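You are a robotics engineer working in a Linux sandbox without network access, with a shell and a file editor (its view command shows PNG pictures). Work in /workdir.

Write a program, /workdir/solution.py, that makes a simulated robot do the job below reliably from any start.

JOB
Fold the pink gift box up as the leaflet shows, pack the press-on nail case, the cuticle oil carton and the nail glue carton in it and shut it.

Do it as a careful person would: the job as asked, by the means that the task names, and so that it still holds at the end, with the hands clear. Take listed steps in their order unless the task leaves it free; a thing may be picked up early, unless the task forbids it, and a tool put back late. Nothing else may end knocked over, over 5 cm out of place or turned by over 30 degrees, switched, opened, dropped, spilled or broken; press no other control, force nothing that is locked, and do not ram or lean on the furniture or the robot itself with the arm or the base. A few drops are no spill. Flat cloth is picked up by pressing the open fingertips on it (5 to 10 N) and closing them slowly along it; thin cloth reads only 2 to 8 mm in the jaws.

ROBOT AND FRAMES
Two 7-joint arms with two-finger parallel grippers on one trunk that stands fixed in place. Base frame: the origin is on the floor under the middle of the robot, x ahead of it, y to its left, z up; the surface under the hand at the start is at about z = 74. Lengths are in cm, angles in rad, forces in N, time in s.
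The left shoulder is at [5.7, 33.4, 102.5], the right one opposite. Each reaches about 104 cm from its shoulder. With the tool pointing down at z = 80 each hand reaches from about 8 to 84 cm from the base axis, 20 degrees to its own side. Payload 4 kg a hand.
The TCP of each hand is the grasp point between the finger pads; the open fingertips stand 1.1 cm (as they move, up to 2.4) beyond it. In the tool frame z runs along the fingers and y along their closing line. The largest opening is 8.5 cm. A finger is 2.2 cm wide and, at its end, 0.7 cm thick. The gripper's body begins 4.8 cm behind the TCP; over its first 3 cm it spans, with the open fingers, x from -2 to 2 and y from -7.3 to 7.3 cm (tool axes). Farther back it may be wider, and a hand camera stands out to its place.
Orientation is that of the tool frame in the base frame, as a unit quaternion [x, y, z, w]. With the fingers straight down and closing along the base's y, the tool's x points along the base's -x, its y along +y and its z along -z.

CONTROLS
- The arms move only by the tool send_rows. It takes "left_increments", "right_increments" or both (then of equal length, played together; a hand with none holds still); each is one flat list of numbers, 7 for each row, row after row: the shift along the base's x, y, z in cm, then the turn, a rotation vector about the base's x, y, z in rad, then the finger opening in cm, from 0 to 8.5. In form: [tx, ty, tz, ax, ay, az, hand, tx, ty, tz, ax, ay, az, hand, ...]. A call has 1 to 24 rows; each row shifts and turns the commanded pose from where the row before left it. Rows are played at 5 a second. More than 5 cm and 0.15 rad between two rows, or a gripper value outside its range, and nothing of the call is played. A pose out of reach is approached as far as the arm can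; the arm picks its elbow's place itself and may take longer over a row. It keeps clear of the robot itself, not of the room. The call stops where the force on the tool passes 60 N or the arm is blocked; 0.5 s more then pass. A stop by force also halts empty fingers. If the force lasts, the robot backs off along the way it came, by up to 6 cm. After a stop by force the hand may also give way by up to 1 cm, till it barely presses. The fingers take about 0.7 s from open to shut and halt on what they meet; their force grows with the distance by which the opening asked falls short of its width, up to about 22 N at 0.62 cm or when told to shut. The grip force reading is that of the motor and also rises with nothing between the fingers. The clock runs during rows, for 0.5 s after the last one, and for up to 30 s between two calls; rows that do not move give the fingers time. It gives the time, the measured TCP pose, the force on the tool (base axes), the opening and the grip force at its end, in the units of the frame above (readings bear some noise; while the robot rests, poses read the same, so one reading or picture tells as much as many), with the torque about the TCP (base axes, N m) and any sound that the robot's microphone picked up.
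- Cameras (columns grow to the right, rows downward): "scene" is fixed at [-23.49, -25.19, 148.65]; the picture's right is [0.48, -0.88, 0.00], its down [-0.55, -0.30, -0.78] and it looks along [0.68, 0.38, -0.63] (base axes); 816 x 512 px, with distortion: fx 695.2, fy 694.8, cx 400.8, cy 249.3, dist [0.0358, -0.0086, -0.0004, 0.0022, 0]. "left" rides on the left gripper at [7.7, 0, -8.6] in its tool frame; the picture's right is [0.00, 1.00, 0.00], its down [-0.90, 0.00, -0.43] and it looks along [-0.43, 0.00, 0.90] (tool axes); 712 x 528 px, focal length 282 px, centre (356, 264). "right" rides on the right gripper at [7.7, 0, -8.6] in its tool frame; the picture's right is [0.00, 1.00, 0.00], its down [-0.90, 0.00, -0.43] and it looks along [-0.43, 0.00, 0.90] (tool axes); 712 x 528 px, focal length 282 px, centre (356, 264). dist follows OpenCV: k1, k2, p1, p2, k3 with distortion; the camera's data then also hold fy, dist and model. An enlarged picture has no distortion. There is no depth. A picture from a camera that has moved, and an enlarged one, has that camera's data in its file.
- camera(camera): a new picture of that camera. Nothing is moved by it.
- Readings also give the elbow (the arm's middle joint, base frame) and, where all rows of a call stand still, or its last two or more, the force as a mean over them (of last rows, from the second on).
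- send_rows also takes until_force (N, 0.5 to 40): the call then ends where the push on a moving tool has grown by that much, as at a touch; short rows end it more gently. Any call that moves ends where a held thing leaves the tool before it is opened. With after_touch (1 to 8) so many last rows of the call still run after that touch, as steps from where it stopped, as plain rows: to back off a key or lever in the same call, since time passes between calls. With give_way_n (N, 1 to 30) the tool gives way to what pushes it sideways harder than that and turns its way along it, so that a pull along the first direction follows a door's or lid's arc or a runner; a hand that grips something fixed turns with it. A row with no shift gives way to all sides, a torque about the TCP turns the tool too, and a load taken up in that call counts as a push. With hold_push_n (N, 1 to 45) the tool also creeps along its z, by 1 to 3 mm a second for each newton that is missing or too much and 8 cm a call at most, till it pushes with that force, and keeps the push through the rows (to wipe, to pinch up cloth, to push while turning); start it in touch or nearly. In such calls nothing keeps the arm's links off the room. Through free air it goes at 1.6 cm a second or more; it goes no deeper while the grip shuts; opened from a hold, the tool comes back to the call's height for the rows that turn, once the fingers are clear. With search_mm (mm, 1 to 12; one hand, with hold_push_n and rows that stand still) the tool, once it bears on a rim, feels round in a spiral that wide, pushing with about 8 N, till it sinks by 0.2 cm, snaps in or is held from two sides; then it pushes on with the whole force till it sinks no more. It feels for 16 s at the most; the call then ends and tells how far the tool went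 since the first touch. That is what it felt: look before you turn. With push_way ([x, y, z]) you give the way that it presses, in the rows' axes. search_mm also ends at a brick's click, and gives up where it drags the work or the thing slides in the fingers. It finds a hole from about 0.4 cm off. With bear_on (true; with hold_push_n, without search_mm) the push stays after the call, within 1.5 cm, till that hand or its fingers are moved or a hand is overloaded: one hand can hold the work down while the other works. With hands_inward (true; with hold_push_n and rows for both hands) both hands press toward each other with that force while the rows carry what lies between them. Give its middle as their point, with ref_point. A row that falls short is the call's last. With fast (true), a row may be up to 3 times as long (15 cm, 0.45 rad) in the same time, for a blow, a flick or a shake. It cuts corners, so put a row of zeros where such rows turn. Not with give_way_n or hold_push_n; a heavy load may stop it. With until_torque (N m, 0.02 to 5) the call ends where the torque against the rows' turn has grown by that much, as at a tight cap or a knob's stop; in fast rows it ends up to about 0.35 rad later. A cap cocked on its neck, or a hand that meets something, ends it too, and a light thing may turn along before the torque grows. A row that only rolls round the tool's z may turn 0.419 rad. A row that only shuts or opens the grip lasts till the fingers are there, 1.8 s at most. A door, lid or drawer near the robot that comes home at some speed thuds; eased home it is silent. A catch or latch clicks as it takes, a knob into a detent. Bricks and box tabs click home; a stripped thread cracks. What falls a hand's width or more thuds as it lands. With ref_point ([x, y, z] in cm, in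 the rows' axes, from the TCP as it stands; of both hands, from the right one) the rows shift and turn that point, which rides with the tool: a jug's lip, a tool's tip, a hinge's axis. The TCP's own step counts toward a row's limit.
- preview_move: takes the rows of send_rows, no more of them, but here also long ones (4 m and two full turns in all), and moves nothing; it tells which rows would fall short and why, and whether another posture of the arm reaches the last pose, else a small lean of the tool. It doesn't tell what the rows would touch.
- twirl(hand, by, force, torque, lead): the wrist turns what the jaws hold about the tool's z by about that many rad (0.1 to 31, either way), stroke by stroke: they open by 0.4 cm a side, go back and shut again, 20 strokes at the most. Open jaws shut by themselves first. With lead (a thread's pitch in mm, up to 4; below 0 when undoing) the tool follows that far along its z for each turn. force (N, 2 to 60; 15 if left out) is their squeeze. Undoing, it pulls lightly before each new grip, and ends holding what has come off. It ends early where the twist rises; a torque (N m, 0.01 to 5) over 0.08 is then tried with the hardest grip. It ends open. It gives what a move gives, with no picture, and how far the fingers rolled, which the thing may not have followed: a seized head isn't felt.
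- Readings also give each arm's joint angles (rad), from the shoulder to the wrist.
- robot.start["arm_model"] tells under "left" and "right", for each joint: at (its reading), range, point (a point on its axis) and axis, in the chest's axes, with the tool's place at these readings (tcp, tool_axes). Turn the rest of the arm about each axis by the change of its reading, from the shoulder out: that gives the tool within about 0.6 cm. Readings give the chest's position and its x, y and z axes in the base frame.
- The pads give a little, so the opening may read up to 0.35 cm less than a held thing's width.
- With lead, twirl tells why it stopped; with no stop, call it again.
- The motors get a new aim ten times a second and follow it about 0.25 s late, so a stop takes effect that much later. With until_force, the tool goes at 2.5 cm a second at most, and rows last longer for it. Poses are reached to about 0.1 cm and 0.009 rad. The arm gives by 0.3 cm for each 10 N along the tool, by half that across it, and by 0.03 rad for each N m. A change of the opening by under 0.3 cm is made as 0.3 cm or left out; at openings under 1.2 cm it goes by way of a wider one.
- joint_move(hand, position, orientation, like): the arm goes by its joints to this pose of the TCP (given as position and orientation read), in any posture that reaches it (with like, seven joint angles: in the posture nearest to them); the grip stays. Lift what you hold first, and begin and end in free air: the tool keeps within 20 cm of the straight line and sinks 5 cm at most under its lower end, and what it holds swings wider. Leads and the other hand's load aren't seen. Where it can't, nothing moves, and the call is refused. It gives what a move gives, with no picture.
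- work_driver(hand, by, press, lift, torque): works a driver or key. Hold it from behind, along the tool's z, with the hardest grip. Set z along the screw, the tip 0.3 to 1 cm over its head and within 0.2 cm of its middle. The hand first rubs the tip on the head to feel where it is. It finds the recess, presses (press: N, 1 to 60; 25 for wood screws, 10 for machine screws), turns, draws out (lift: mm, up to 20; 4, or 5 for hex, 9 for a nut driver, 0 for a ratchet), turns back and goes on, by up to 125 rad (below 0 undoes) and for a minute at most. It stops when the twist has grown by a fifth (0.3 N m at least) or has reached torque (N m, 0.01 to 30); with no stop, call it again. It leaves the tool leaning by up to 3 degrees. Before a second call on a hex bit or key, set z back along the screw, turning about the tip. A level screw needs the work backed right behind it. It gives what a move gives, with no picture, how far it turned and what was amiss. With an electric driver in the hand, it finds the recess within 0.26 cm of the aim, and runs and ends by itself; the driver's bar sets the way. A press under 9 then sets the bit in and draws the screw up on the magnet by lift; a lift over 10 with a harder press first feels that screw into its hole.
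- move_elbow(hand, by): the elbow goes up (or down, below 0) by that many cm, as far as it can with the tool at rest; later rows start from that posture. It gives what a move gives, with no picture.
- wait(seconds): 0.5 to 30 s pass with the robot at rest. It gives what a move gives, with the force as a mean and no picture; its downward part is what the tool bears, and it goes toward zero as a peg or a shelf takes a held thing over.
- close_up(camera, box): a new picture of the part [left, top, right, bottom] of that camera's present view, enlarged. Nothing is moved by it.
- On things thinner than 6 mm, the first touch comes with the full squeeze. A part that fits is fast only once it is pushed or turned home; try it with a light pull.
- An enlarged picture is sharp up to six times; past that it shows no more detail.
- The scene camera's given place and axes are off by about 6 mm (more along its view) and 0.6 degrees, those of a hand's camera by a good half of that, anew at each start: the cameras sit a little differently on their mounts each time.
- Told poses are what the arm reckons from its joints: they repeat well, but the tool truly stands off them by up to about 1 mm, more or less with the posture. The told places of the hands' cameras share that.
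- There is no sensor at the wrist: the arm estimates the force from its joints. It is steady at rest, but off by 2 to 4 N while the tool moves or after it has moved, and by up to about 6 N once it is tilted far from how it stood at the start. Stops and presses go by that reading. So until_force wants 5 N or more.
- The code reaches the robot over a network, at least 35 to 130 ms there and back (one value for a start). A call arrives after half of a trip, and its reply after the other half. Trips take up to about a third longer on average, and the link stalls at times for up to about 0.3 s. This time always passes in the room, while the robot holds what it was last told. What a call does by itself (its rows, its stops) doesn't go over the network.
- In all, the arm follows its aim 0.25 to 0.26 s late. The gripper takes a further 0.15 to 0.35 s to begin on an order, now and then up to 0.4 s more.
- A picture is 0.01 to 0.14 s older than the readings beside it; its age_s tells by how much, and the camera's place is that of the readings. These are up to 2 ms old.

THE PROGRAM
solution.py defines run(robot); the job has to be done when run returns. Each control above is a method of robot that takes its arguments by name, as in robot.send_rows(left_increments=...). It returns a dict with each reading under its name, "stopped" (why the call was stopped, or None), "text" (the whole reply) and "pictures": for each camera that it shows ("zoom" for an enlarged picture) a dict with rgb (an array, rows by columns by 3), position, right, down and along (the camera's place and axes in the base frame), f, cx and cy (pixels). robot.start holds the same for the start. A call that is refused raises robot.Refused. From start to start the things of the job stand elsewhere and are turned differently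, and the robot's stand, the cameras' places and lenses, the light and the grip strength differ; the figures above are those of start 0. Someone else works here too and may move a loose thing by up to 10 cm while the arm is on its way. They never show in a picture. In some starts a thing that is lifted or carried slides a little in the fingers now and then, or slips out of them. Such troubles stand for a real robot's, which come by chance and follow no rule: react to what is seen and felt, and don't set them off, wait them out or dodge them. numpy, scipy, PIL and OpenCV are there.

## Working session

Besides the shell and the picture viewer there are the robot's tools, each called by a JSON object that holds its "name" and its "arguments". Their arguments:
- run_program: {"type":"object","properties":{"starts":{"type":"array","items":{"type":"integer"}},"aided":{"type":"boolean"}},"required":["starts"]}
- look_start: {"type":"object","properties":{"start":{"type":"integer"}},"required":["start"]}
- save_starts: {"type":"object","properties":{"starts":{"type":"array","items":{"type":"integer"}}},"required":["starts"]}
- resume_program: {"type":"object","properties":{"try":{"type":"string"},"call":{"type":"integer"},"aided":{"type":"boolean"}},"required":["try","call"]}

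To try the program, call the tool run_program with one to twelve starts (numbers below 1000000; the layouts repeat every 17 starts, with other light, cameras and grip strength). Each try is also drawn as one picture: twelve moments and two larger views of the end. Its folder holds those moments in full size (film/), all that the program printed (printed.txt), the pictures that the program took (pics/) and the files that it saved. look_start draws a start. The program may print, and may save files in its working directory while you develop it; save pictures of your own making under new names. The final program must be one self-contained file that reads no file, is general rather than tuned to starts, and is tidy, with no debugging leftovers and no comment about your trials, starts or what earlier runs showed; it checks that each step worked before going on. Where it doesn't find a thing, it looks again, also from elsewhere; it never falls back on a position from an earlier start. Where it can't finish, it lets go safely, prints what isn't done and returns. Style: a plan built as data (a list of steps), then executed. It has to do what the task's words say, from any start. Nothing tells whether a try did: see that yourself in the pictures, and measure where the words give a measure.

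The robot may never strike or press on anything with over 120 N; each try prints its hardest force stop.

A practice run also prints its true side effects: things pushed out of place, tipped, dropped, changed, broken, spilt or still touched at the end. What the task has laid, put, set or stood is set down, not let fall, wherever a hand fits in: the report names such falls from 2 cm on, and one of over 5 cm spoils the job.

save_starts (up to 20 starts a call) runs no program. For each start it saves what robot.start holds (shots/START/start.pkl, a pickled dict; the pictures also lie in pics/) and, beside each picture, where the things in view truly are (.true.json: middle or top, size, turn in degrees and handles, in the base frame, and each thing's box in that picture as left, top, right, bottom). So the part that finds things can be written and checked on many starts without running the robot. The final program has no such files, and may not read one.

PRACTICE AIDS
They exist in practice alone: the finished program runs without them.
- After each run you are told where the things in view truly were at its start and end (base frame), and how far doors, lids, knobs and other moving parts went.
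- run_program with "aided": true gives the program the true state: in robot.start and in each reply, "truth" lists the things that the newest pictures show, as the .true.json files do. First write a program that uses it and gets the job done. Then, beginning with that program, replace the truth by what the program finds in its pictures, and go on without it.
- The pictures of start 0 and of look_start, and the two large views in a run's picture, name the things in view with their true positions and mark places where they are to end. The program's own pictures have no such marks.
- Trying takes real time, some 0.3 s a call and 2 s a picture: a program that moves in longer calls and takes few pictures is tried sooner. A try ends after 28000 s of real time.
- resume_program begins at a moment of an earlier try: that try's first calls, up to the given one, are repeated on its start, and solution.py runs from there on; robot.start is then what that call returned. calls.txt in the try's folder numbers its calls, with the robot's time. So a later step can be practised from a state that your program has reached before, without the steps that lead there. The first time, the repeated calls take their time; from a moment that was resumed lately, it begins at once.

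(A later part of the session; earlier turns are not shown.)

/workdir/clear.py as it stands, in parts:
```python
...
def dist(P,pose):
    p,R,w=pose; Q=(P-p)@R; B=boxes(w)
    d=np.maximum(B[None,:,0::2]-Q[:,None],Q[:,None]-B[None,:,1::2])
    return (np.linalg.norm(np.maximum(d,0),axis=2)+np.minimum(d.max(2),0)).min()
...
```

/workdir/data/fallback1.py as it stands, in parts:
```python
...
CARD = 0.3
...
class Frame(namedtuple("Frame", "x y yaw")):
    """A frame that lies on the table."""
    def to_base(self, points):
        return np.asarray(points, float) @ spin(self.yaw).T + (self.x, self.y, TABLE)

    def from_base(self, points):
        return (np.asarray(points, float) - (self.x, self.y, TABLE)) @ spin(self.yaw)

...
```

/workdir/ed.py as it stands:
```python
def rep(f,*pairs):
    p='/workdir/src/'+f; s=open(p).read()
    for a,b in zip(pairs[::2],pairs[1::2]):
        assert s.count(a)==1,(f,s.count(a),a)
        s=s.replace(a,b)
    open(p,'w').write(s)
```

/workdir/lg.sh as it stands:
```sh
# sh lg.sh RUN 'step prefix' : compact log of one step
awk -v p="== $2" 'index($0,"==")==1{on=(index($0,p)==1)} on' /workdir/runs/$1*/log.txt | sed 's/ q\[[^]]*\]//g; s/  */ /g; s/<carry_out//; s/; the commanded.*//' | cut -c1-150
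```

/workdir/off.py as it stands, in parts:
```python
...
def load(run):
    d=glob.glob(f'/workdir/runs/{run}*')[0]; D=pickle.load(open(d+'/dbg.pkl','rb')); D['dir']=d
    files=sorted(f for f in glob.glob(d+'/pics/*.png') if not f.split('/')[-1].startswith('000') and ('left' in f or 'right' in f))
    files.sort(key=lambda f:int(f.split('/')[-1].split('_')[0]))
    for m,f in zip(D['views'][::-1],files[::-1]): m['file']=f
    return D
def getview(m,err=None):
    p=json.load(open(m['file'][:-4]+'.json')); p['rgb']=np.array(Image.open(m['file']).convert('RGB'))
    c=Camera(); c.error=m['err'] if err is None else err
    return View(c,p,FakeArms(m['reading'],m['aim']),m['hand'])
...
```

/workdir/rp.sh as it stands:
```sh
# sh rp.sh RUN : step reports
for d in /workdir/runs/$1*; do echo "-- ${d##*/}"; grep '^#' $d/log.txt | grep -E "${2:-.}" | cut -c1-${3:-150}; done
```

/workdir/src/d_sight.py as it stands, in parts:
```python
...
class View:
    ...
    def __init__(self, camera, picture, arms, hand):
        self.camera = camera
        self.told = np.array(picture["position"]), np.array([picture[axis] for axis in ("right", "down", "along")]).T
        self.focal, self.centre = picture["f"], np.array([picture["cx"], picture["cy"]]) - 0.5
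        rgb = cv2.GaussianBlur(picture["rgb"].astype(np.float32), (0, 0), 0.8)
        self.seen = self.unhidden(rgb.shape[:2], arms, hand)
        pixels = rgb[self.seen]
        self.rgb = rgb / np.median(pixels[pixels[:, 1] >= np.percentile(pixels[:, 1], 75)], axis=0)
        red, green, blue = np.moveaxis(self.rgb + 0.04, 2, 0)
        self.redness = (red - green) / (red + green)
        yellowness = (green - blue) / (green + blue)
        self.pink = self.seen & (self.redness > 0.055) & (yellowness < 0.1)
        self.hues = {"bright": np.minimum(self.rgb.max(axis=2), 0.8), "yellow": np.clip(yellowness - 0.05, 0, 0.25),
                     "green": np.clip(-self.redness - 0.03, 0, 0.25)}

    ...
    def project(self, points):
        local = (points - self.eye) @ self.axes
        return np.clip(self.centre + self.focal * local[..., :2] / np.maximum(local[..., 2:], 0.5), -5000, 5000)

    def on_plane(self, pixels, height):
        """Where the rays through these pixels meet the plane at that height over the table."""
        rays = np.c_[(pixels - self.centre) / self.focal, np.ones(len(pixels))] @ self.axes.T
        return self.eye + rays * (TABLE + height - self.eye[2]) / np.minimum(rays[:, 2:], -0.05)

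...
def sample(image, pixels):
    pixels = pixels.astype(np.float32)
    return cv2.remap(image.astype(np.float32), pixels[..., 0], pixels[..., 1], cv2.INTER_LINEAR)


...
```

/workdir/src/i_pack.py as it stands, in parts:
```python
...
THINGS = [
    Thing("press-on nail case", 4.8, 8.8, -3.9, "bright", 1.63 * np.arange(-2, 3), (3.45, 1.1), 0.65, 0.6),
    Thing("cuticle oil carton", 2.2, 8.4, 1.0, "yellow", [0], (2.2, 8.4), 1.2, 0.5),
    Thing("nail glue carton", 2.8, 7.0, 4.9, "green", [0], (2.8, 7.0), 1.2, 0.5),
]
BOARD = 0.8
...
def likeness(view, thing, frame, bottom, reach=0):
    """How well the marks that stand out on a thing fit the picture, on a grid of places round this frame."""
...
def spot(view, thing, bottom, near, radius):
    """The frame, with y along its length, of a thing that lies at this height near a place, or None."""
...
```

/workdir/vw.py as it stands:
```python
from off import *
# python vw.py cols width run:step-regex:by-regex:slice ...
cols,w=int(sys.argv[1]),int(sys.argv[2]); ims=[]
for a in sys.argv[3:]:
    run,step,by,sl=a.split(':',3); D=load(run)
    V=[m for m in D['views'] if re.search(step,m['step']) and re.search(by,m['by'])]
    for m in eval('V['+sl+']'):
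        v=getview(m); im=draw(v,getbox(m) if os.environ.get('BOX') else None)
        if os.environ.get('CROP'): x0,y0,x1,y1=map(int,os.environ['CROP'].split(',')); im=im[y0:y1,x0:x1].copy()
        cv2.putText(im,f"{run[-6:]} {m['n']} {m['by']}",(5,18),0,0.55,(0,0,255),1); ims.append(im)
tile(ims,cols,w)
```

{"name": "resume_program", "arguments": {"try": "074_start20454", "call": 314}}

```text
start 20454: the program ran to its end; ended at 870 s after 86 calls; force stops 0; side effects: none; picture: runs/083_start20454/film.png
truly, at the start (base frame, cm): pink gift box middle [42.5, 17.4, 74.1], turned -95.0 degrees; press-on nail case middle [48.3, -4.4, 75.6], turned -107.0 degrees; pink gift box inside top [42.7, 17.4, 74.3], turned -95.0 degrees; cuticle oil carton middle [46.0, -12.1, 75.8], turned 163.0 degrees; nail glue carton middle [44.0, -18.6, 75.6], turned 163.0 degrees; order board middle [46.2, -11.3, 74.4], turned 163.0 degrees; pink gift box left side middle [43.5, 27.7, 74.1], turned to 0.0 degrees (shut 90.0, open 0.0); pink gift box left back ear middle [51.7, 26.9, 74.1], turned to 0.0 degrees (shut 90.0, open 0.0); pink gift box back wall middle [50.8, 16.6, 74.1], turned to -0.0 degrees (shut 90.0, open 0.0); pink gift box left front ear middle [35.0, 28.5, 74.1], turned to -0.0 degrees (shut 90.0, open 0.0); pink gift box right back ear middle [49.7, 6.4, 74.1], turned to 0.0 degrees (shut 90.0, open 0.0); pink gift box left lid wing middle [59.7, 25.1, 74.1], turned to 0.0 degrees (shut 90.0, open 0.0); pink gift box right side middle [41.5, 7.1, 74.1], turned to 0.0 degrees (shut 90.0, open 0.0); pink gift box front wall middle [34.2, 18.2, 74.1], turned to -0.0 degrees (shut 90.0, open 0.0); pink gift box lid middle [58.6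, 15.9, 74.1], turned to -0.0 degrees (shut 90.0, open 0.0); pink gift box wall top middle [31.7, 18.4, 74.1], turned to -0.0 degrees (shut 90.0, open 0.0)
truly, at the end (base frame, cm): pink gift box middle [44.1, 17.5, 74.1], turned -84.0 degrees; press-on nail case middle [43.9, 21.8, 75.1], turned -81.0 degrees; pink gift box inside top [44.3, 17.6, 74.3], turned -84.0 degrees; cuticle oil carton middle [44.0, 16.7, 75.3], turned -176.0 degrees; nail glue carton middle [45.0, 12.6, 75.1], turned -175.0 degrees; pink gift box left lid wing middle [56.0, 26.4, 82.2], turned to 93.9 degrees (shut 90.0, open 0.0); pink gift box right lid wing middle [57.5, 11.2, 82.2], turned to 92.2 degrees (shut 90.0, open 0.0); pink gift box lid flap middle [61.5, 19.3, 86.3], turned to 58.0 degrees (shut 90.0, open 0.0); pink gift box lid middle [57.6, 18.9, 80.8], turned to -0.0 degrees (shut 90.0, open 0.0); pink gift box right side middle [45.0, 9.4, 76.3], turned to 89.9 degrees (shut 90.0, open 0.0); pink gift box left back ear middle [49.5, 23.8, 76.3], turned to 86.8 degrees (shut 90.0, open 0.0); pink gift box left side middle [43.3, 25.6, 76.3], turned to 90.8 degrees (shut 90.0, open 0.0); pink gift box right back ear middle [50.7, 12.5, 76.3], turned to 85.8 degrees (shut 90.0, open 0.0); pink gift box back wall middle [51.9, 18.3, 75.6], turned to 42.2 degrees (shut 90.0, open 0.0); pink gift box wall top middle [38.3, 16.9, 78.4], turned to 91.2 degrees (shut 90.0, open 0.0); pink gift box inner wall middle [38.7, 17.0, 76.3], turned to 87.8 degrees (shut 90.0, open 0.0)
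truly, parts that move: pink gift box left side turns from 90 (shut) to 0 (open) degrees: 0 at the start, 0 to 159.7 on the way, 90.8 at the end; pink gift box left back ear turns from 90 (shut) to 0 (open) degrees: 0 at the start, -75.1 to 147.8 on the way, 86.8 at the end; pink gift box back wall turns from 90 (shut) to 0 (open) degrees: -0 at the start, -0.3 to 90.6 on the way, 42.2 at the end; pink gift box left front ear turns from 90 (shut) to 0 (open) degrees: -0 at the start, -75.1 to 146.1 on the way, 89.6 at the end; pink gift box right back ear turns from 90 (shut) to 0 (open) degrees: 0 at the start, -70.9 to 148.1 on the way, 85.8 at the end; pink gift box left lid wing turns from 90 (shut) to 0 (open) degrees: 0 at the start, 0 to 163.6 on the way, 93.9 at the end; pink gift box right side turns from 90 (shut) to 0 (open) degrees: 0 at the start, 0 to 158.4 on the way, 89.9 at the end; pink gift box front wall turns from 90 (shut) to 0 (open) degrees: -0 at the start, -0.2 to 90.7 on the way, 89.3 at the end
packing the press-on nail case: the fingers do not get round the press-on nail case
packing the press-on nail case: not done yet
held None
#358 packing the press-on n: Ls~90 Rs~90 Lfe~84 Rfe~85 Lbe~85 Rbe~85 fw~89 wt~93 iw~87 bw~43 flap~57 Lw~94 Rw~93 @44,17,-84 g((1.5), 351) F(8, 337)
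held (array([-0.1 , -1.95]), np.float64(-0.9), 0.77)
#379 packing the cuticle oi: @44,17,-84 g((4.8), 372) F(1, 377)
held (array([-0.05,  2.65]), np.float64(0.1), 0.76)
#400 packing the nail glue : @44,18,-84 g(9, 0) F(2, 396)
calls 400 t 870 real 84
```

```bash
cd /workdir; sh lg.sh 083 'packing the press' | grep -E "drag" | head -24; python vw.py 3 500 '083:pack:^pack$:0:3'
```

```text
335 drag<approach<approach r[23.76 -0.08 5.05] F[-0. 0. 0.] w0.0/33.9 gap9.0 
336 feel<drag<approach r[23.72 -0.15 2.49] F[ 0. -1. -0.] w0.0/31.7 gap9.0 stopped in row 13 (right hand): the force on the tool changed by as much as
337 shift<bear<drag r[23.71 -0.1 2.48] F[ 2. -3. 8.] w0.0/31.8 gap9.0 
338 shift<drag<approach r[22.55 0.56 2.5 ] F[ 2. -0. 6.] w0.0/32.0 gap9.0 
339 shift<rise<drag r[22.48 0.48 6.02] F[-1. 0. -0.] w0.0/33.5 gap9.0 
```

View /workdir/pics/s.png

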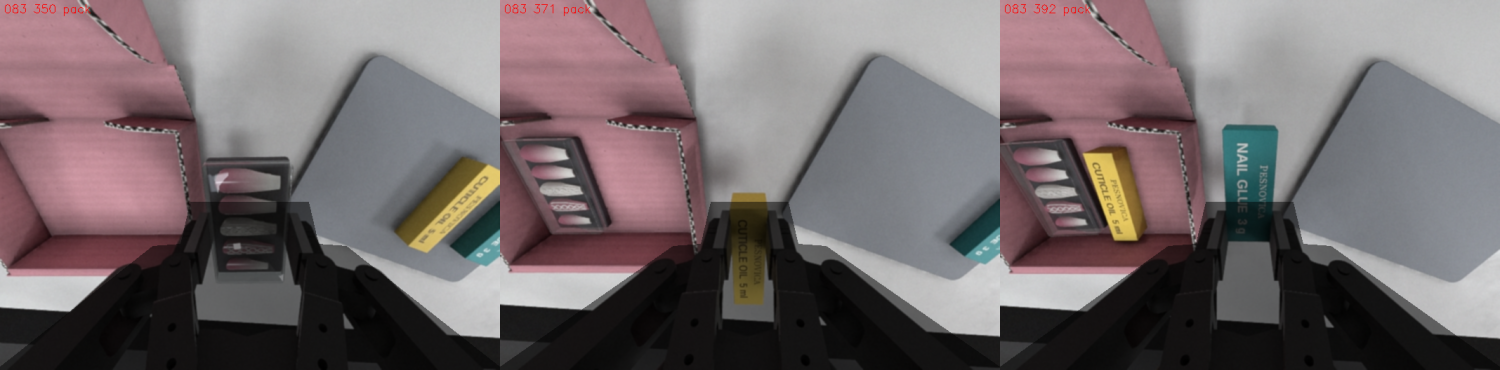

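```bash
cd /workdir; cat > t10.py <<'E'
from off import *
D=load('083')
for m,th in zip([m for m in D['views'] if m['by']=='pack'],THINGS):
    v=getview(m); p,a,_=m['aim'][1]
    for b in 4.8,5.3,5.6,6,6.4:
        f=spot(v,th._replace(least_likeness=0),b,p,4); print(th.name[:5],b,np.round(a.T@(f.to_base((0,0,0))-p),2)[:2],round(likeness(v,th,f,b).item(),2))
    if th is THINGS[0]:
        g=np.dstack(np.meshgrid(np.arange(-4,4,0.04),np.arange(-6,6,0.04))); F=Frame(*p[:2],m['box'][0][2])
        cv2.imwrite('pics/s.png',np.hstack([np.uint8(300*sample(v.hues['bright'],v.project(F.to_base(np.dstack([g,np.full(g.shape[:2],h)]))))) for h in (6.3,7)]))
E
python t10.py
```

```text
press 4.8 [-0.36 -0.15] 0.55
press 5.3 [-0.04 -0.11] 0.5
press 5.6 [ 1.83 -0.26] 0.47
press 6 [-4.31  0.3 ] 0.35
press 6.4 [-3.96 -1.64] 0.42
cutic 4.8 [-2.19 -0.06] 0.77
cutic 5.3 [-1.95 -0.1 ] 0.77
cutic 5.6 [-3.21 -0.  ] 0.78
cutic 6 [-2.05 -0.04] 0.8
cutic 6.4 [-1.81 -0.06] 0.83
nail  4.8 [ 2.15 -0.05] 0.7
nail  5.3 [ 2.65 -0.05] 0.76
nail  5.6 [ 2.72 -0.03] 0.79
nail  6 [ 2.87 -0.03] 0.81
nail  6.4 [ 3.28 -0.03] 0.8
```

View /workdir/pics/s.png

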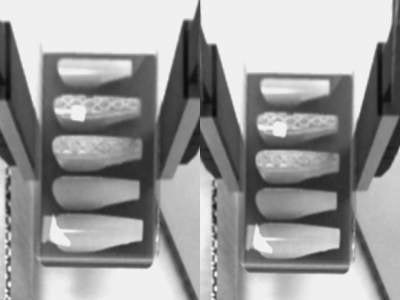

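```bash
cd /workdir; cat > t10.py <<'E'
from off import *
import multiprocessing as mp
cv2.setNumThreads(1)
L=pickle.load(open('data/items2.pkl','rb'))
L=[a for a in L if a[1]['by'] in('find','pick','recognise')][::2]
for run in '074_start30621','074_start61326','074_start40890','083':
    L+=[(run,m) for m in load(run)['views'] if m['by'] in ('pick','pack') and 'case' in m['step']][:1]
VAR=[(b,h) for b in (0.65,0.4) for h in ('lin','log','sq')]
def one(a):
    r,m=a; v=getview(m); out=[]; t=m['truth'].get(THINGS[0].name); mx=v.rgb.max(2)
    H={'lin':np.minimum(mx,0.8),'log':np.log(np.clip(mx,0.1,0.75)/0.1)/2,'sq':np.minimum(mx,0.62)}
    for b,h in VAR:
        v.hues['bright']=H[h]; th=THINGS[0]._replace(border=b,least_likeness=0); bt={'recognise':CARD,'pack':5.3}.get(m['by'],BOARD)
        near,rad={'recognise':(m['box'][0],8),'find':(v.on_plane(np.array([[356,150]]),0)[0],22),'pick':(v.on_plane(np.array([[356,200]]),0)[0],11),'pack':(m['aim'][1][0],4)}[m['by']]
        f=spot(v,th,bt,near,rad); out.append((likeness(v,th,f,bt).item(),math.dist(f[:2],t['centre'][:2]) if t else 0))
    return out
if __name__=='__main__':
    R=np.array(mp.Pool(2).map(one,L))
    for k,var in enumerate(VAR):
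        s,e=R[:,k].T; print(var,'true',np.sort(s[e<1])[:6],(e<1).sum(),'false',np.sort(s[e>=1])[-4:],'last',s[-4:],'err',np.sort(e[e<1])[-3:])
E
python t10.py
```

```text
(0.65, 'lin') true [0.5  0.63 0.71 0.72 0.72 0.72] 58 false [0.55 0.55 0.56 0.56] last [0.72 0.82 0.74 0.5 ] err [0.35 0.36 0.36]
(0.65, 'log') true [0.55 0.67 0.71 0.71 0.71 0.71] 58 false [0.54 0.54 0.54 0.54] last [0.71 0.79 0.74 0.55] err [0.33 0.35 0.35]
(0.65, 'sq') true [0.57 0.63 0.64 0.64 0.65 0.67] 58 false [0.53 0.53 0.53 0.53] last [0.69 0.73 0.71 0.57] err [0.33 0.33 0.35]
(0.4, 'lin') true [0.62 0.62 0.71 0.71 0.71 0.71] 56 false [0.47 0.47 0.74 0.74] last [0.75 0.79 0.75 0.62] err [0.39 0.4  0.41]
(0.4, 'log') true [0.67 0.68 0.69 0.69 0.69 0.7 ] 56 false [0.46 0.46 0.72 0.73] last [0.75 0.76 0.75 0.67] err [0.37 0.4  0.4 ]
(0.4, 'sq') true [0.62 0.62 0.62 0.63 0.64 0.64] 56 false [0.44 0.44 0.67 0.68] last [0.72 0.69 0.71 0.67] err [0.37 0.4  0.4 ]
```

```bash
cd /workdir; sed -i "s/^VAR=.*/VAR=[(0.5,'lin'),(0.5,'log')]/" t10.py; python t10.py
```

```text
(0.5, 'lin') true [0.52 0.65 0.68 0.74 0.74 0.74] 58 false [0.53 0.53 0.54 0.54] last [0.75 0.79 0.76 0.52] err [0.39 0.4  0.4 ]
(0.5, 'log') true [0.58 0.7  0.7  0.72 0.72 0.72] 56 false [0.53 0.53 0.71 0.72] last [0.74 0.76 0.76 0.58] err [0.36 0.39 0.4 ]
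```

```bash
cd /workdir; python - <<'E'
from ed import rep
rep('d_sight.py','''{"bright": np.minimum(self.rgb.max(axis=2), 0.8), "yellow": np.clip(yellowness - 0.05, 0, 0.25),
''','''{"bright": np.log(np.clip(10 * self.rgb.max(axis=2), 1, 7.5)) / 2,
                     "yellow": np.clip(yellowness - 0.05, 0, 0.25),
''')
E
cat runs/074_start71425/printed.txt runs/074_start91831/printed.txt; sh lg.sh 074_start91831 'folding the right wing' | head -24
```

```text
raising the right side: not done yet
raising the right side: not done yet
raising the front wall: not done yet
folding the left wing: not done yet
folding the flap: not done yet
shutting the lid: not done yet
shutting the lid: the box has moved
shutting the lid: not done yet
The box is folded, packed and shut.
calls 585 t 1245 real 764
folding the right wing: the box is not under the hand
folding the right wing: not done yet
folding the right wing: the box is not under the hand
folding the right wing: not done yet
shutting the lid: not done yet
The box is folded, packed and shut.
calls 452 t 1032 real 637
== folding the right wing
265 swing<come<hold l[-12.29 10.47 22.07] F[-1. 1. -0.] w0.0/26.5 gap9.0 
266 swing<come<hold l[-12.29 10.47 22.11] F[-1. 0. -0.] w0.0/27.2 gap9.0 
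267 come<hold<fold_wing l[-2.56 17.33 7.27] F[-1. 0. -0.] w0.0/26.4 gap9.0 
268 hold<fold_wing l[-2.52 17.32 5.25] F[ 0. -0. -0.] w0.0/27.2 gap9.0 
269 feel<hold<fold_wing l[-2.56 17.29 2.76] F[-0. 1. -1.] w0.0/26.9 gap9.0 stopped in row 8 (left hand): the force on the tool changed by as much as w
270 shift<rise<retire l[-2.51 17.27 10.04] F[-0. 0. -0.] w0.0/26.8 gap17.1 
271 retire<withdraw l[-12.36 10.5 22.09] F[-0. 1. -1.] w0.0/26.6 gap9.0 
272 station<retire<withdraw l[-12.6 10.45 21.95] F[-1. 1. 0.] w0.0/26.1 gap9.0 
275 swing<come<hold l[-12.48 10.42 22.09] F[-1. 1. -2.] w0.0/26.5 gap9.0 
276 swing<come<hold l[-12.47 10.5 22.09] F[ 0. 1. -2.] w0.0/26.9 gap9.0 
277 come<hold<fold_wing l[-2.43 17.37 7.31] F[-0. -0. 1.] w0.0/26.3 gap9.0 
278 hold<fold_wing l[-2.45 17.31 5.3 ] F[-1. -0. -1.] w0.0/26.3 gap9.0 
279 feel<hold<fold_wing l[-2.5 17.37 2.09] F[-1. 2. -1.] w0.0/27.0 gap9.0 stopped in row 10 (left hand): the force on the tool changed by as much as w
280 shift<rise<retire l[-2.48 17.35 10.12] F[-1. -0. 0.] w0.0/27.1 gap17.1 
281 retire<withdraw l[-12.42 10.41 22.19] F[-0. -0. -1.] w0.0/26.8 gap9.0 
282 station<retire<withdraw l[-12.61 10.38 21.96] F[-1. 1. -0.] w0.0/26.5 gap9.0 
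285 swing<come<hold l[-12.49 10.42 22.11] F[-0. 1. -1.] w0.0/26.6 gap9.0 
286 swing<come<hold l[-12.43 10.5 22.04] F[-1. 0. -1.] w0.0/26.7 gap9.0 
287 come<hold<fold_wing l[-2.44 17.35 7.31] F[-0. 1. 0.] w0.0/26.6 gap9.0 
288 hold<fold_wing l[-2.51 17.32 5.26] F[-0. 1. -1.] w0.0/27.0 gap9.0 
289 feel<hold<fold_wing l[-2.51 17.4 0.78] F[-0. 0. 1.] w0.0/26.8 gap9.0 stopped in row 14 (left hand): the force on the tool changed by as much as wa
290 shift<bear<hold l[-2.49 17.36 0.68] F[ -4. -10. 31.] w0.0/27.3 gap9.0 
292 swing<come<lift_edge r[15.15 7.56 21.81] F[ 0. -0. -1.] w0.0/29.6 gap9.0 
```

```bash
cd /workdir; sh rp.sh 074_start91831 'back wall|wing|flap|lid'; BOX=1 CROP=130,0,600,330 python vw.py 2 700 '074_start91831:flap:recog:0:2'; sh lg.sh 074_start91831 'folding the right wing' | sed -n 25,40p; for r in 074_start30621 074_start40890 074_start51023 074_start81626 074_start10219; do sh lg.sh $r 'folding the right wing' | grep -E "feel<hold|bear<hold"; done
```

```text
-- 074_start91831
#216 creasing the back wall: bw~44 @47,15,-85 g((2.9), 206) F(31, 207)
#240 folding the left wing: Lw~93 @47,15,-85 g((2.1), 231) F(31, 231)
#264 folding the flap: flap~57 @47,15,-84 g((2.2), 254) F(32, 245)
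#309 folding the right wing: Rw~94 @47,15,-84 g((2.3), 300) F(33, 290)
#452 shutting the lid: bw~86 lid~91 flap~88 @49,16,-76 g((1.9), 403) F(31, 401)
293 come<lift_edge<fold_up r[13.15 17.35 7.06] F[ 0. 1. -0.] w0.0/29.6 gap7.1 
294 lift_edge<fold_up<fold_wing r[13.19 17.24 1.09] F[1. 1. 0.] w0.0/30.1 gap5.5 
295 feel<lift_edge<fold_up r[13.17 17.31 -0.01] F[1. 2. 1.] w0.0/29.9 gap5.4 stopped in row 7 (right hand): the force on the tool changed by as much a
296 feel<lift_edge<fold_up r[12.41 17.26 0.01] F[4. 1. 1.] w0.0/27.5 gap4.6 stopped in row 7 (right hand): the force on the tool changed by as much as
297 lift_edge<fold_up<fold_wing r[10.72 17.6 2.47] F[ 7. -1. 4.] w0.0/28.3 gap3.3 
298 fold_up<fold_wing r[ 9.14 17.38 2.17] F[ 6. -2. -2.] w0.0/26.7 gap4.0 
299 fold_up<fold_wing r[ 6.37 17.42 0.78] F[3. 2. 4.] w0.0/27.1 gap2.4 
300 wait<fold_up<fold_wing l[-2.66 17.55 0.7 ] F[-4. -7. 30.] w0.0/26.4 r[ 6.35 17.42 0.73] F[2. 3. 4.] w0.0/26.9 gap2.3 
301 fold_up<fold_wing r[13.13 17.39 8.06] F[ 1. -0. 0.] w0.0/29.7 gap7.8 
302 shift<rise<retire r[13.13 17.36 9.96] F[ 2. -0. -2.] w0.0/30.1 gap8.7 
303 retire<withdraw r[15.01 7.73 21.62] F[1. 0. 0.] w0.0/30.0 gap9.0 
304 station<retire<withdraw r[14.23 7.74 21.93] F[-0. -0. 0.] w0.0/29.7 gap9.0 
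305 shift<rise<retire l[-2.56 17.29 9.67] F[-0. 0. -0.] w0.0/27.0 gap16.9 
306 retire<withdraw l[-12.38 10.37 21.77] F[-1. 0. -0.] w0.0/26.6 gap9.0 
307 station<retire<withdraw l[-12.58 10.35 22. ] F[-0. 1. -1.] w0.0/26.6 gap9.0 
#309 folding the right wing: Rw~94 @47,15,-84 g((2.3), 300) F(33, 290)
295 feel<hold<fold_wing l[-2.55 17.29 0.74] F[-2. 0. 1.] w0.0/34.2 gap9.0 stopped in row 14 (left hand): the force on the tool changed by as much as w
296 shift<bear<hold l[-2.56 17.31 0.66] F[ -6. -10. 30.] w0.0/33.5 gap9.0 
283 feel<hold<fold_wing l[-2.47 17.28 0.75] F[-1. -1. -0.] w0.0/33.4 gap9.0 stopped in row 14 (left hand): the force on the tool changed by as much as
284 shift<bear<hold l[-2.46 17.29 0.69] F[ -5. -12. 31.] w0.0/33.9 gap9.0 
280 feel<hold<fold_wing l[-2.48 17.28 0.77] F[ 0. -2. 4.] w0.0/28.3 gap9.0 stopped in row 13 (left hand): the force on the tool changed by as much as 
281 shift<bear<hold l[-2.49 17.3 0.69] F[ -4. -11. 30.] w0.0/28.1 gap9.0 
283 feel<hold<fold_wing l[-2.48 17.29 0.79] F[0. 0. 0.] w0.0/21.0 gap9.0 stopped in row 14 (left hand): the force on the tool changed by as much as wa
284 shift<bear<hold l[-2.5 17.29 0.7 ] F[ -5. -11. 32.] w0.0/21.0 gap9.0 
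284 feel<hold<fold_wing l[-2.49 17.31 0.75] F[ 0. -0. 2.] w0.0/29.7 gap9.0 stopped in row 14 (left hand): the force on the tool changed by as much as 
285 shift<bear<hold l[-2.48 17.29 0.69] F[ -3. -10. 30.] w0.0/30.0 gap9.0 
```

View /workdir/pics/s.png

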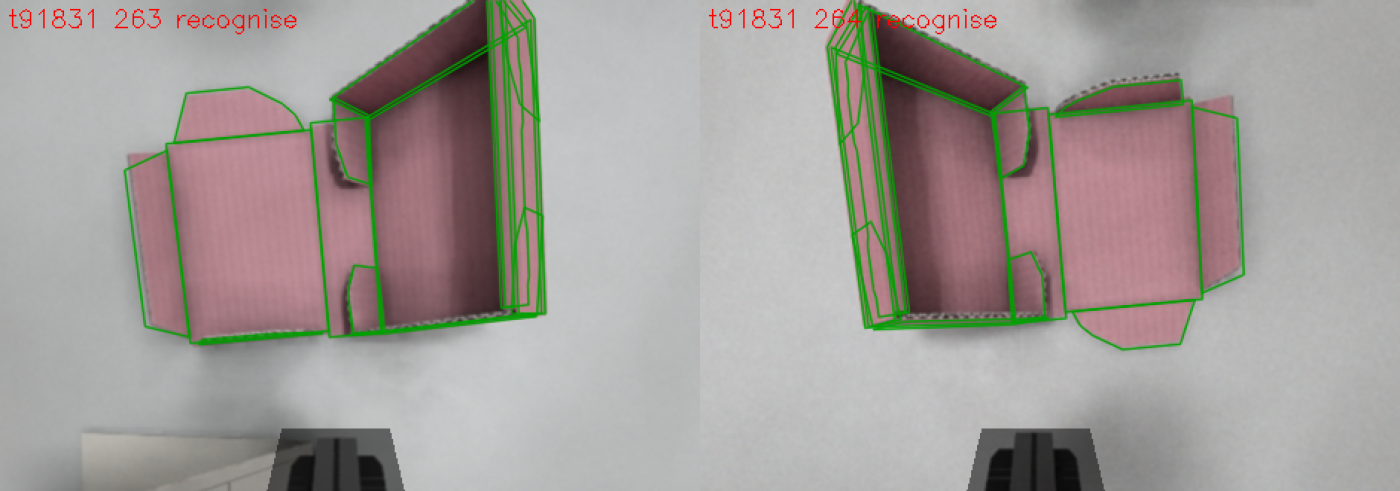

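```bash
cd /workdir; grep -n "feel(" src/*.py; sh lg.sh 074_start71425 'raising the right' | grep -E "lift_edge|bear|#" | cut -c1-100;  sh lg.sh 074_start40890 'raising the right' | grep -E "lift_edge|bear|#"| cut -c1-100; sh lg.sh 074_start71425 'raising the left' | grep -E "lift_edge|bear|#" | cut -c1-100; grep -h "not done yet" runs/0[5-7]*/printed.txt | sort | uniq -c
```

```text
src/b_arms.py:77:    def feel(self, hand, pose, step=0.25):
src/b_arms.py:99:            self.feel(hand, aim._replace(point=aim.point - (0, 0, BASE.tip(aim)[2])), step=0.35)
src/g_job.py:118:        met = self.arms.feel(hand, frame.pose((x, y, height - 1.2), facing(*axes)), step=0.4)
src/h_fold.py:18:    arms.feel(hand, at(length + 0.9, -1))
src/h_fold.py:22:    arms.feel(hand, at(length - 1.5, table + 0.02), step=0.2)
src/h_fold.py:62:    if not arms.feel(hand, pose, step=0.5):
src/h_fold.py:189:    arms.feel(RIGHT, presser(3.6))
src/i_pack.py:75:    arms.feel(RIGHT, frame.pose((0, 0, 1), facing(90)))
src/i_pack.py:108:    arms.feel(RIGHT, at(-1), step=0.4)
src/i_pack.py:144:        arms.feel(RIGHT, at(thing.slot, -0.5, y), step=0.4)
18 shift<bear<hold l[-3.02 0.04 0.29] F[-1. -7. 31.] w0.0/35.8 gap9.0 
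20 swing<come<lift_edge r[14.3 7.28 21.87] F[1. 2. 0.] w0.0/36.2 gap9.0 
21 come<lift_edge<fold_up r[14.41 -0.06 7.1 ] F[-1. 3. 0.] w0.0/35.8 gap8.1 
22 lift_edge<fold_up<fold_side r[14.46 -0.03 1.08] F[-0. 1. 3.] w0.0/35.9 gap5.0 
23 feel<lift_edge<fold_up r[14.43 -0.07 0.02] F[0. 1. 3.] w0.0/36.3 gap4.6 stopped in row 7 (right h
24 feel<lift_edge<fold_up r[13.54 -0.1 0.04] F[ 1. 2. -0.] w0.0/35.5 gap3.6 stopped in row 8 (right 
25 lift_edge<fold_up<fold_side r[11.1 0.07 2.75] F[1. 1. 0.] w0.0/36.1 gap3.1 
42 shift<bear<hold l[-3.05 0.01 0.29] F[ 1. -8. 31.] w0.0/35.7 gap9.0 
44 swing<come<lift_edge r[14.28 6.87 21.79] F[0. 2. 1.] w0.0/36.2 gap9.0 
45 come<lift_edge<fold_up r[14.35 -0.02 7.06] F[-1. 0. 1.] w0.0/36.2 gap8.2 
46 lift_edge<fold_up<fold_side r[14.38 -0.03 0.98] F[1. 4. 1.] w0.0/36.1 gap5.0 
47 feel<lift_edge<fold_up r[14.44 -0.06 0.04] F[1. 2. 2.] w0.0/36.0 gap4.7 stopped in row 7 (right h
48 feel<lift_edge<fold_up r[13.51 -0.03 0.01] F[3. 1. 1.] w0.0/36.0 gap3.8 stopped in row 8 (right h
49 lift_edge<fold_up<fold_side r[10.99 0.06 2.72] F[1. 2. 1.] w0.0/36.6 gap3.1 
66 shift<bear<hold l[-3.07 -0.01 0.27] F[ 1. -8. 31.] w0.0/35.8 gap9.0 
68 swing<come<lift_edge r[14.4 6.26 21.89] F[ 2. -0. 3.] w0.0/36.4 gap9.0 
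69 come<lift_edge<fold_up r[14.39 -0.05 6.97] F[3. 2. 2.] w0.0/36.5 gap8.2 
70 lift_edge<fold_up<fold_side r[14.36 -0.05 1.06] F[1. 2. 1.] w0.0/36.2 gap5.0 
71 feel<lift_edge<fold_up r[14.44 -0.04 0.02] F[1. 2. 2.] w0.0/36.4 gap4.7 stopped in row 7 (right h
72 feel<lift_edge<fold_up r[13.48 -0.01 0.05] F[0. 3. 1.] w0.0/35.0 gap3.7 stopped in row 9 (right h
73 lift_edge<fold_up<fold_side r[11.56 0.36 2.88] F[13. 1. 8.] w0.0/35.2 gap3.6 
#85 raising the right side: Rs~83 Rfe~-10 Rbe~-12 @54,25,-104 g((2.0), 51) F(32, 66)
58 shift<bear<hold l[-3.36 0.03 0.71] F[-4. -5. 30.] w0.0/34.2 gap9.0 
60 swing<come<lift_edge r[14.77 3.34 21.88] F[0. 0. 1.] w0.0/34.5 gap9.0 
61 come<lift_edge<fold_up r[14.34 0.02 7.07] F[ 1. 0. -0.] w0.0/34.5 gap9.0 
62 lift_edge<fold_up<fold_side r[14.3 0.1 1.03] F[ 1. -1. 1.] w0.0/33.9 gap7.5 
63 feel<lift_edge<fold_up r[14.34 0.03 0.01] F[1. 0. 1.] w0.0/34.8 gap7.5 stopped in row 7 (right ha
64 feel<lift_edge<fold_up r[13.54 0.01 0.04] F[3. 1. 0.] w0.0/35.3 gap6.7 stopped in row 7 (right ha
65 lift_edge<fold_up<fold_side r[12.21 0.21 2.99] F[17. -3. 8.] w0.0/34.1 gap5.4 
#77 raising the right side: Rs~89 Rfe~-36 Rbe~-37 @45,14,-85 g((3.1), 68) F(31, 58)
106 shift<bear<hold r[3.18 0.17 0.7 ] F[ 8. -5. 30.] w0.0/34.7 gap9.0 
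108 swing<come<lift_edge l[-15. 5.89 21.92] F[-1. -1. -0.] w0.0/36.2 gap9.0 
109 come<lift_edge<fold_up l[-14.35 -0.02 7.11] F[1. 0. 0.] w0.0/36.0 gap9.0 
110 lift_edge<fold_up<fold_side l[-14.41 -0.02 1.02] F[-0. -1. 0.] w0.0/36.4 gap7.6 
111 feel<lift_edge<fold_up l[-14.37 -0.07 0. ] F[ 0. -1. 1.] w0.0/36.4 gap7.6 stopped in row 7 (left
112 feel<lift_edge<fold_up l[-13.56 -0.07 0.01] F[-3. 0. 2.] w0.0/34.5 gap6.7 stopped in row 7 (left
113 lift_edge<fold_up<fold_side l[-12.02 0.06 3.09] F[-15. -2. 9.] w0.0/35.0 gap5.5 
#125 raising the left side: Ls~89 Lfe~-36 Lbe~-37 @49,19,-85 g((3.2), 116) F(32, 106)
      2 folding the flap: not done yet
      4 folding the left wing: not done yet
      2 folding the right wing: not done yet
     16 locking the front wall: not done yet
      1 packing the cuticle oil carton: not done yet
      1 packing the nail glue carton: not done yet
     29 packing the press-on nail case: not done yet
     26 raising the front wall: not done yet
      3 raising the left side: not done yet
      7 raising the right side: not done yet
      8 shutting the lid: not done yet
      6 tucking the flap in: not done yet
```

```bash
cd /workdir; python - <<'E'
from off import *
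D=load('074_start71425'); last=None
for m in D['views']:
    if m['by']=='confirm' and m['n']<440:
        F=Frame(*m['box'][0]); print(m['n'],m['step'],np.round(last.from_base(F.to_base((0,0,0)))[:2],2) if last else '',round(F.yaw,1)); last=F
E
sh lg.sh 074_start71425 'folding the left wing' | grep -E "^[0-9]+ (lift_edge|feel<lift|shift<bear)" | cut -c1-90; sh lg.sh 074_start71425 'raising the front' | grep -E "^[0-9]+ (lift_edge|feel<lift|shift<bear|raise)" | cut -c1-90
```

```text
19 raising the right side  -105.1
43 raising the right side [-0.47  0.31] -104.8
67 raising the right side [-0.51  0.38] -104.5
107 raising the left side [ 5.92 -3.2 ] -85.4
131 folding in the left ears [0.06 0.41] -84.9
158 folding in the right ears [-0.26  0.22] -84.8
185 raising the front wall [0.03 0.18] -84.9
210 raising the front wall [-0.12  0.48] -84.4
235 locking the front wall [-0.04  0.72] -83.9
290 creasing the back wall [ 2.93 -7.27] -84.9
310 folding the left wing [-0.24  0.35] -84.8
334 folding the left wing [-0.02  0.07] -84.7
358 folding the flap [0.   0.06] -84.7
382 folding the flap [ 0.08 -0.1 ] -83.9
407 folding the right wing [-0.1  -0.01] -83.8
309 shift<bear<hold r[ 2.46 17.45 0.7 ] F[ 8. -5. 28.] w0.0/34.9 gap9.0 
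313 lift_edge<fold_up<fold_wing l[-13.2 17.25 1.03] F[-1. -1. 0.] w0.0/36.2 gap5.5 
314 feel<lift_edge<fold_up l[-13.27 17.3 -0.01] F[-1. -1. 2.] w0.0/35.7 gap5.6 stopped in 
315 feel<lift_edge<fold_up l[-12.31 17.28 -0.02] F[-3. -0. 2.] w0.0/35.1 gap4.6 stopped in
316 lift_edge<fold_up<fold_wing l[-10.19 17.38 2.11] F[-1. -0. -0.] w0.0/36.2 gap2.6 
333 shift<bear<hold r[ 2.4 17.45 0.69] F[10. -8. 29.] w0.0/34.4 gap9.0 
337 lift_edge<fold_up<fold_wing l[-13.24 17.36 1.01] F[-1. -0. 1.] w0.0/36.3 gap5.5 
338 feel<lift_edge<fold_up l[-13.28 17.34 0. ] F[-0. -1. 3.] w0.0/36.3 gap5.5 stopped in r
339 feel<lift_edge<fold_up l[-12.32 17.34 0. ] F[-2. 0. 2.] w0.0/35.2 gap4.5 stopped in ro
340 lift_edge<fold_up<fold_wing l[-10.25 17.23 2.08] F[-5. 0. 3.] w0.0/34.6 gap2.6 
184 shift<bear<hold l[-1.15 2.86 0.7 ] F[-1. -6. 32.] w0.0/34.9 gap9.0 
188 lift_edge<raise_front_wall r[ 0.84 -17.21 1.04] F[3. 3. 1.] w0.0/35.8 gap6.7 
189 feel<lift_edge<raise_front_wall r[ 0.78 -17.31 0.06] F[1. 1. 2.] w0.0/36.0 gap6.5 stop
190 feel<lift_edge<raise_front_wall r[ 0.78 -16.08 0.05] F[1. 1. 1.] w0.0/35.9 gap5.3 stop
191 lift_edge<raise_front_wall r[ 0.81 -15.06 2.33] F[ 4. -14. 4.] w0.0/35.2 gap5.5 
192 raise_front_wall r[ 0.85 -12.19 3.44] F[ 3. 1. -0.] w0.0/36.3 gap4.7 
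193 raise_front_wall r[ 0.84 -4.85 5.86] F[2. 1. 0.] w0.0/36.0 gap3.8 
195 raise_front_wall r[ 0.86 -15.01 7.65] F[1. 3. 1.] w0.0/35.9 gap13.3 
209 shift<bear<hold l[-1.13 2.81 0.71] F[-1. -5. 30.] w0.0/35.0 gap9.0 
213 lift_edge<raise_front_wall r[ 0.8 -17.21 1. ] F[2. 0. 0.] w0.0/36.2 gap6.5 
214 feel<lift_edge<raise_front_wall r[ 0.81 -17.29 0.01] F[2. 2. 1.] w0.0/36.2 gap6.3 stop
215 feel<lift_edge<raise_front_wall r[ 0.8 -16.11 0.05] F[1. 0. 2.] w0.0/36.1 gap5.2 stopp
216 lift_edge<raise_front_wall r[ 0.66 -14.84 2.42] F[ 5. -15. 5.] w0.0/35.3 gap5.4 
217 raise_front_wall r[ 0.59 -12.83 4.14] F[ 4. -9. 13.] w0.0/34.9 gap5.2 
218 raise_front_wall r[ 0.71 -4.68 6.3 ] F[2. 1. 6.] w0.0/34.7 gap3.8 
220 raise_front_wall r[ 0.84 -14.97 7.65] F[1. 3. 1.] w0.0/35.6 gap13.2 
```

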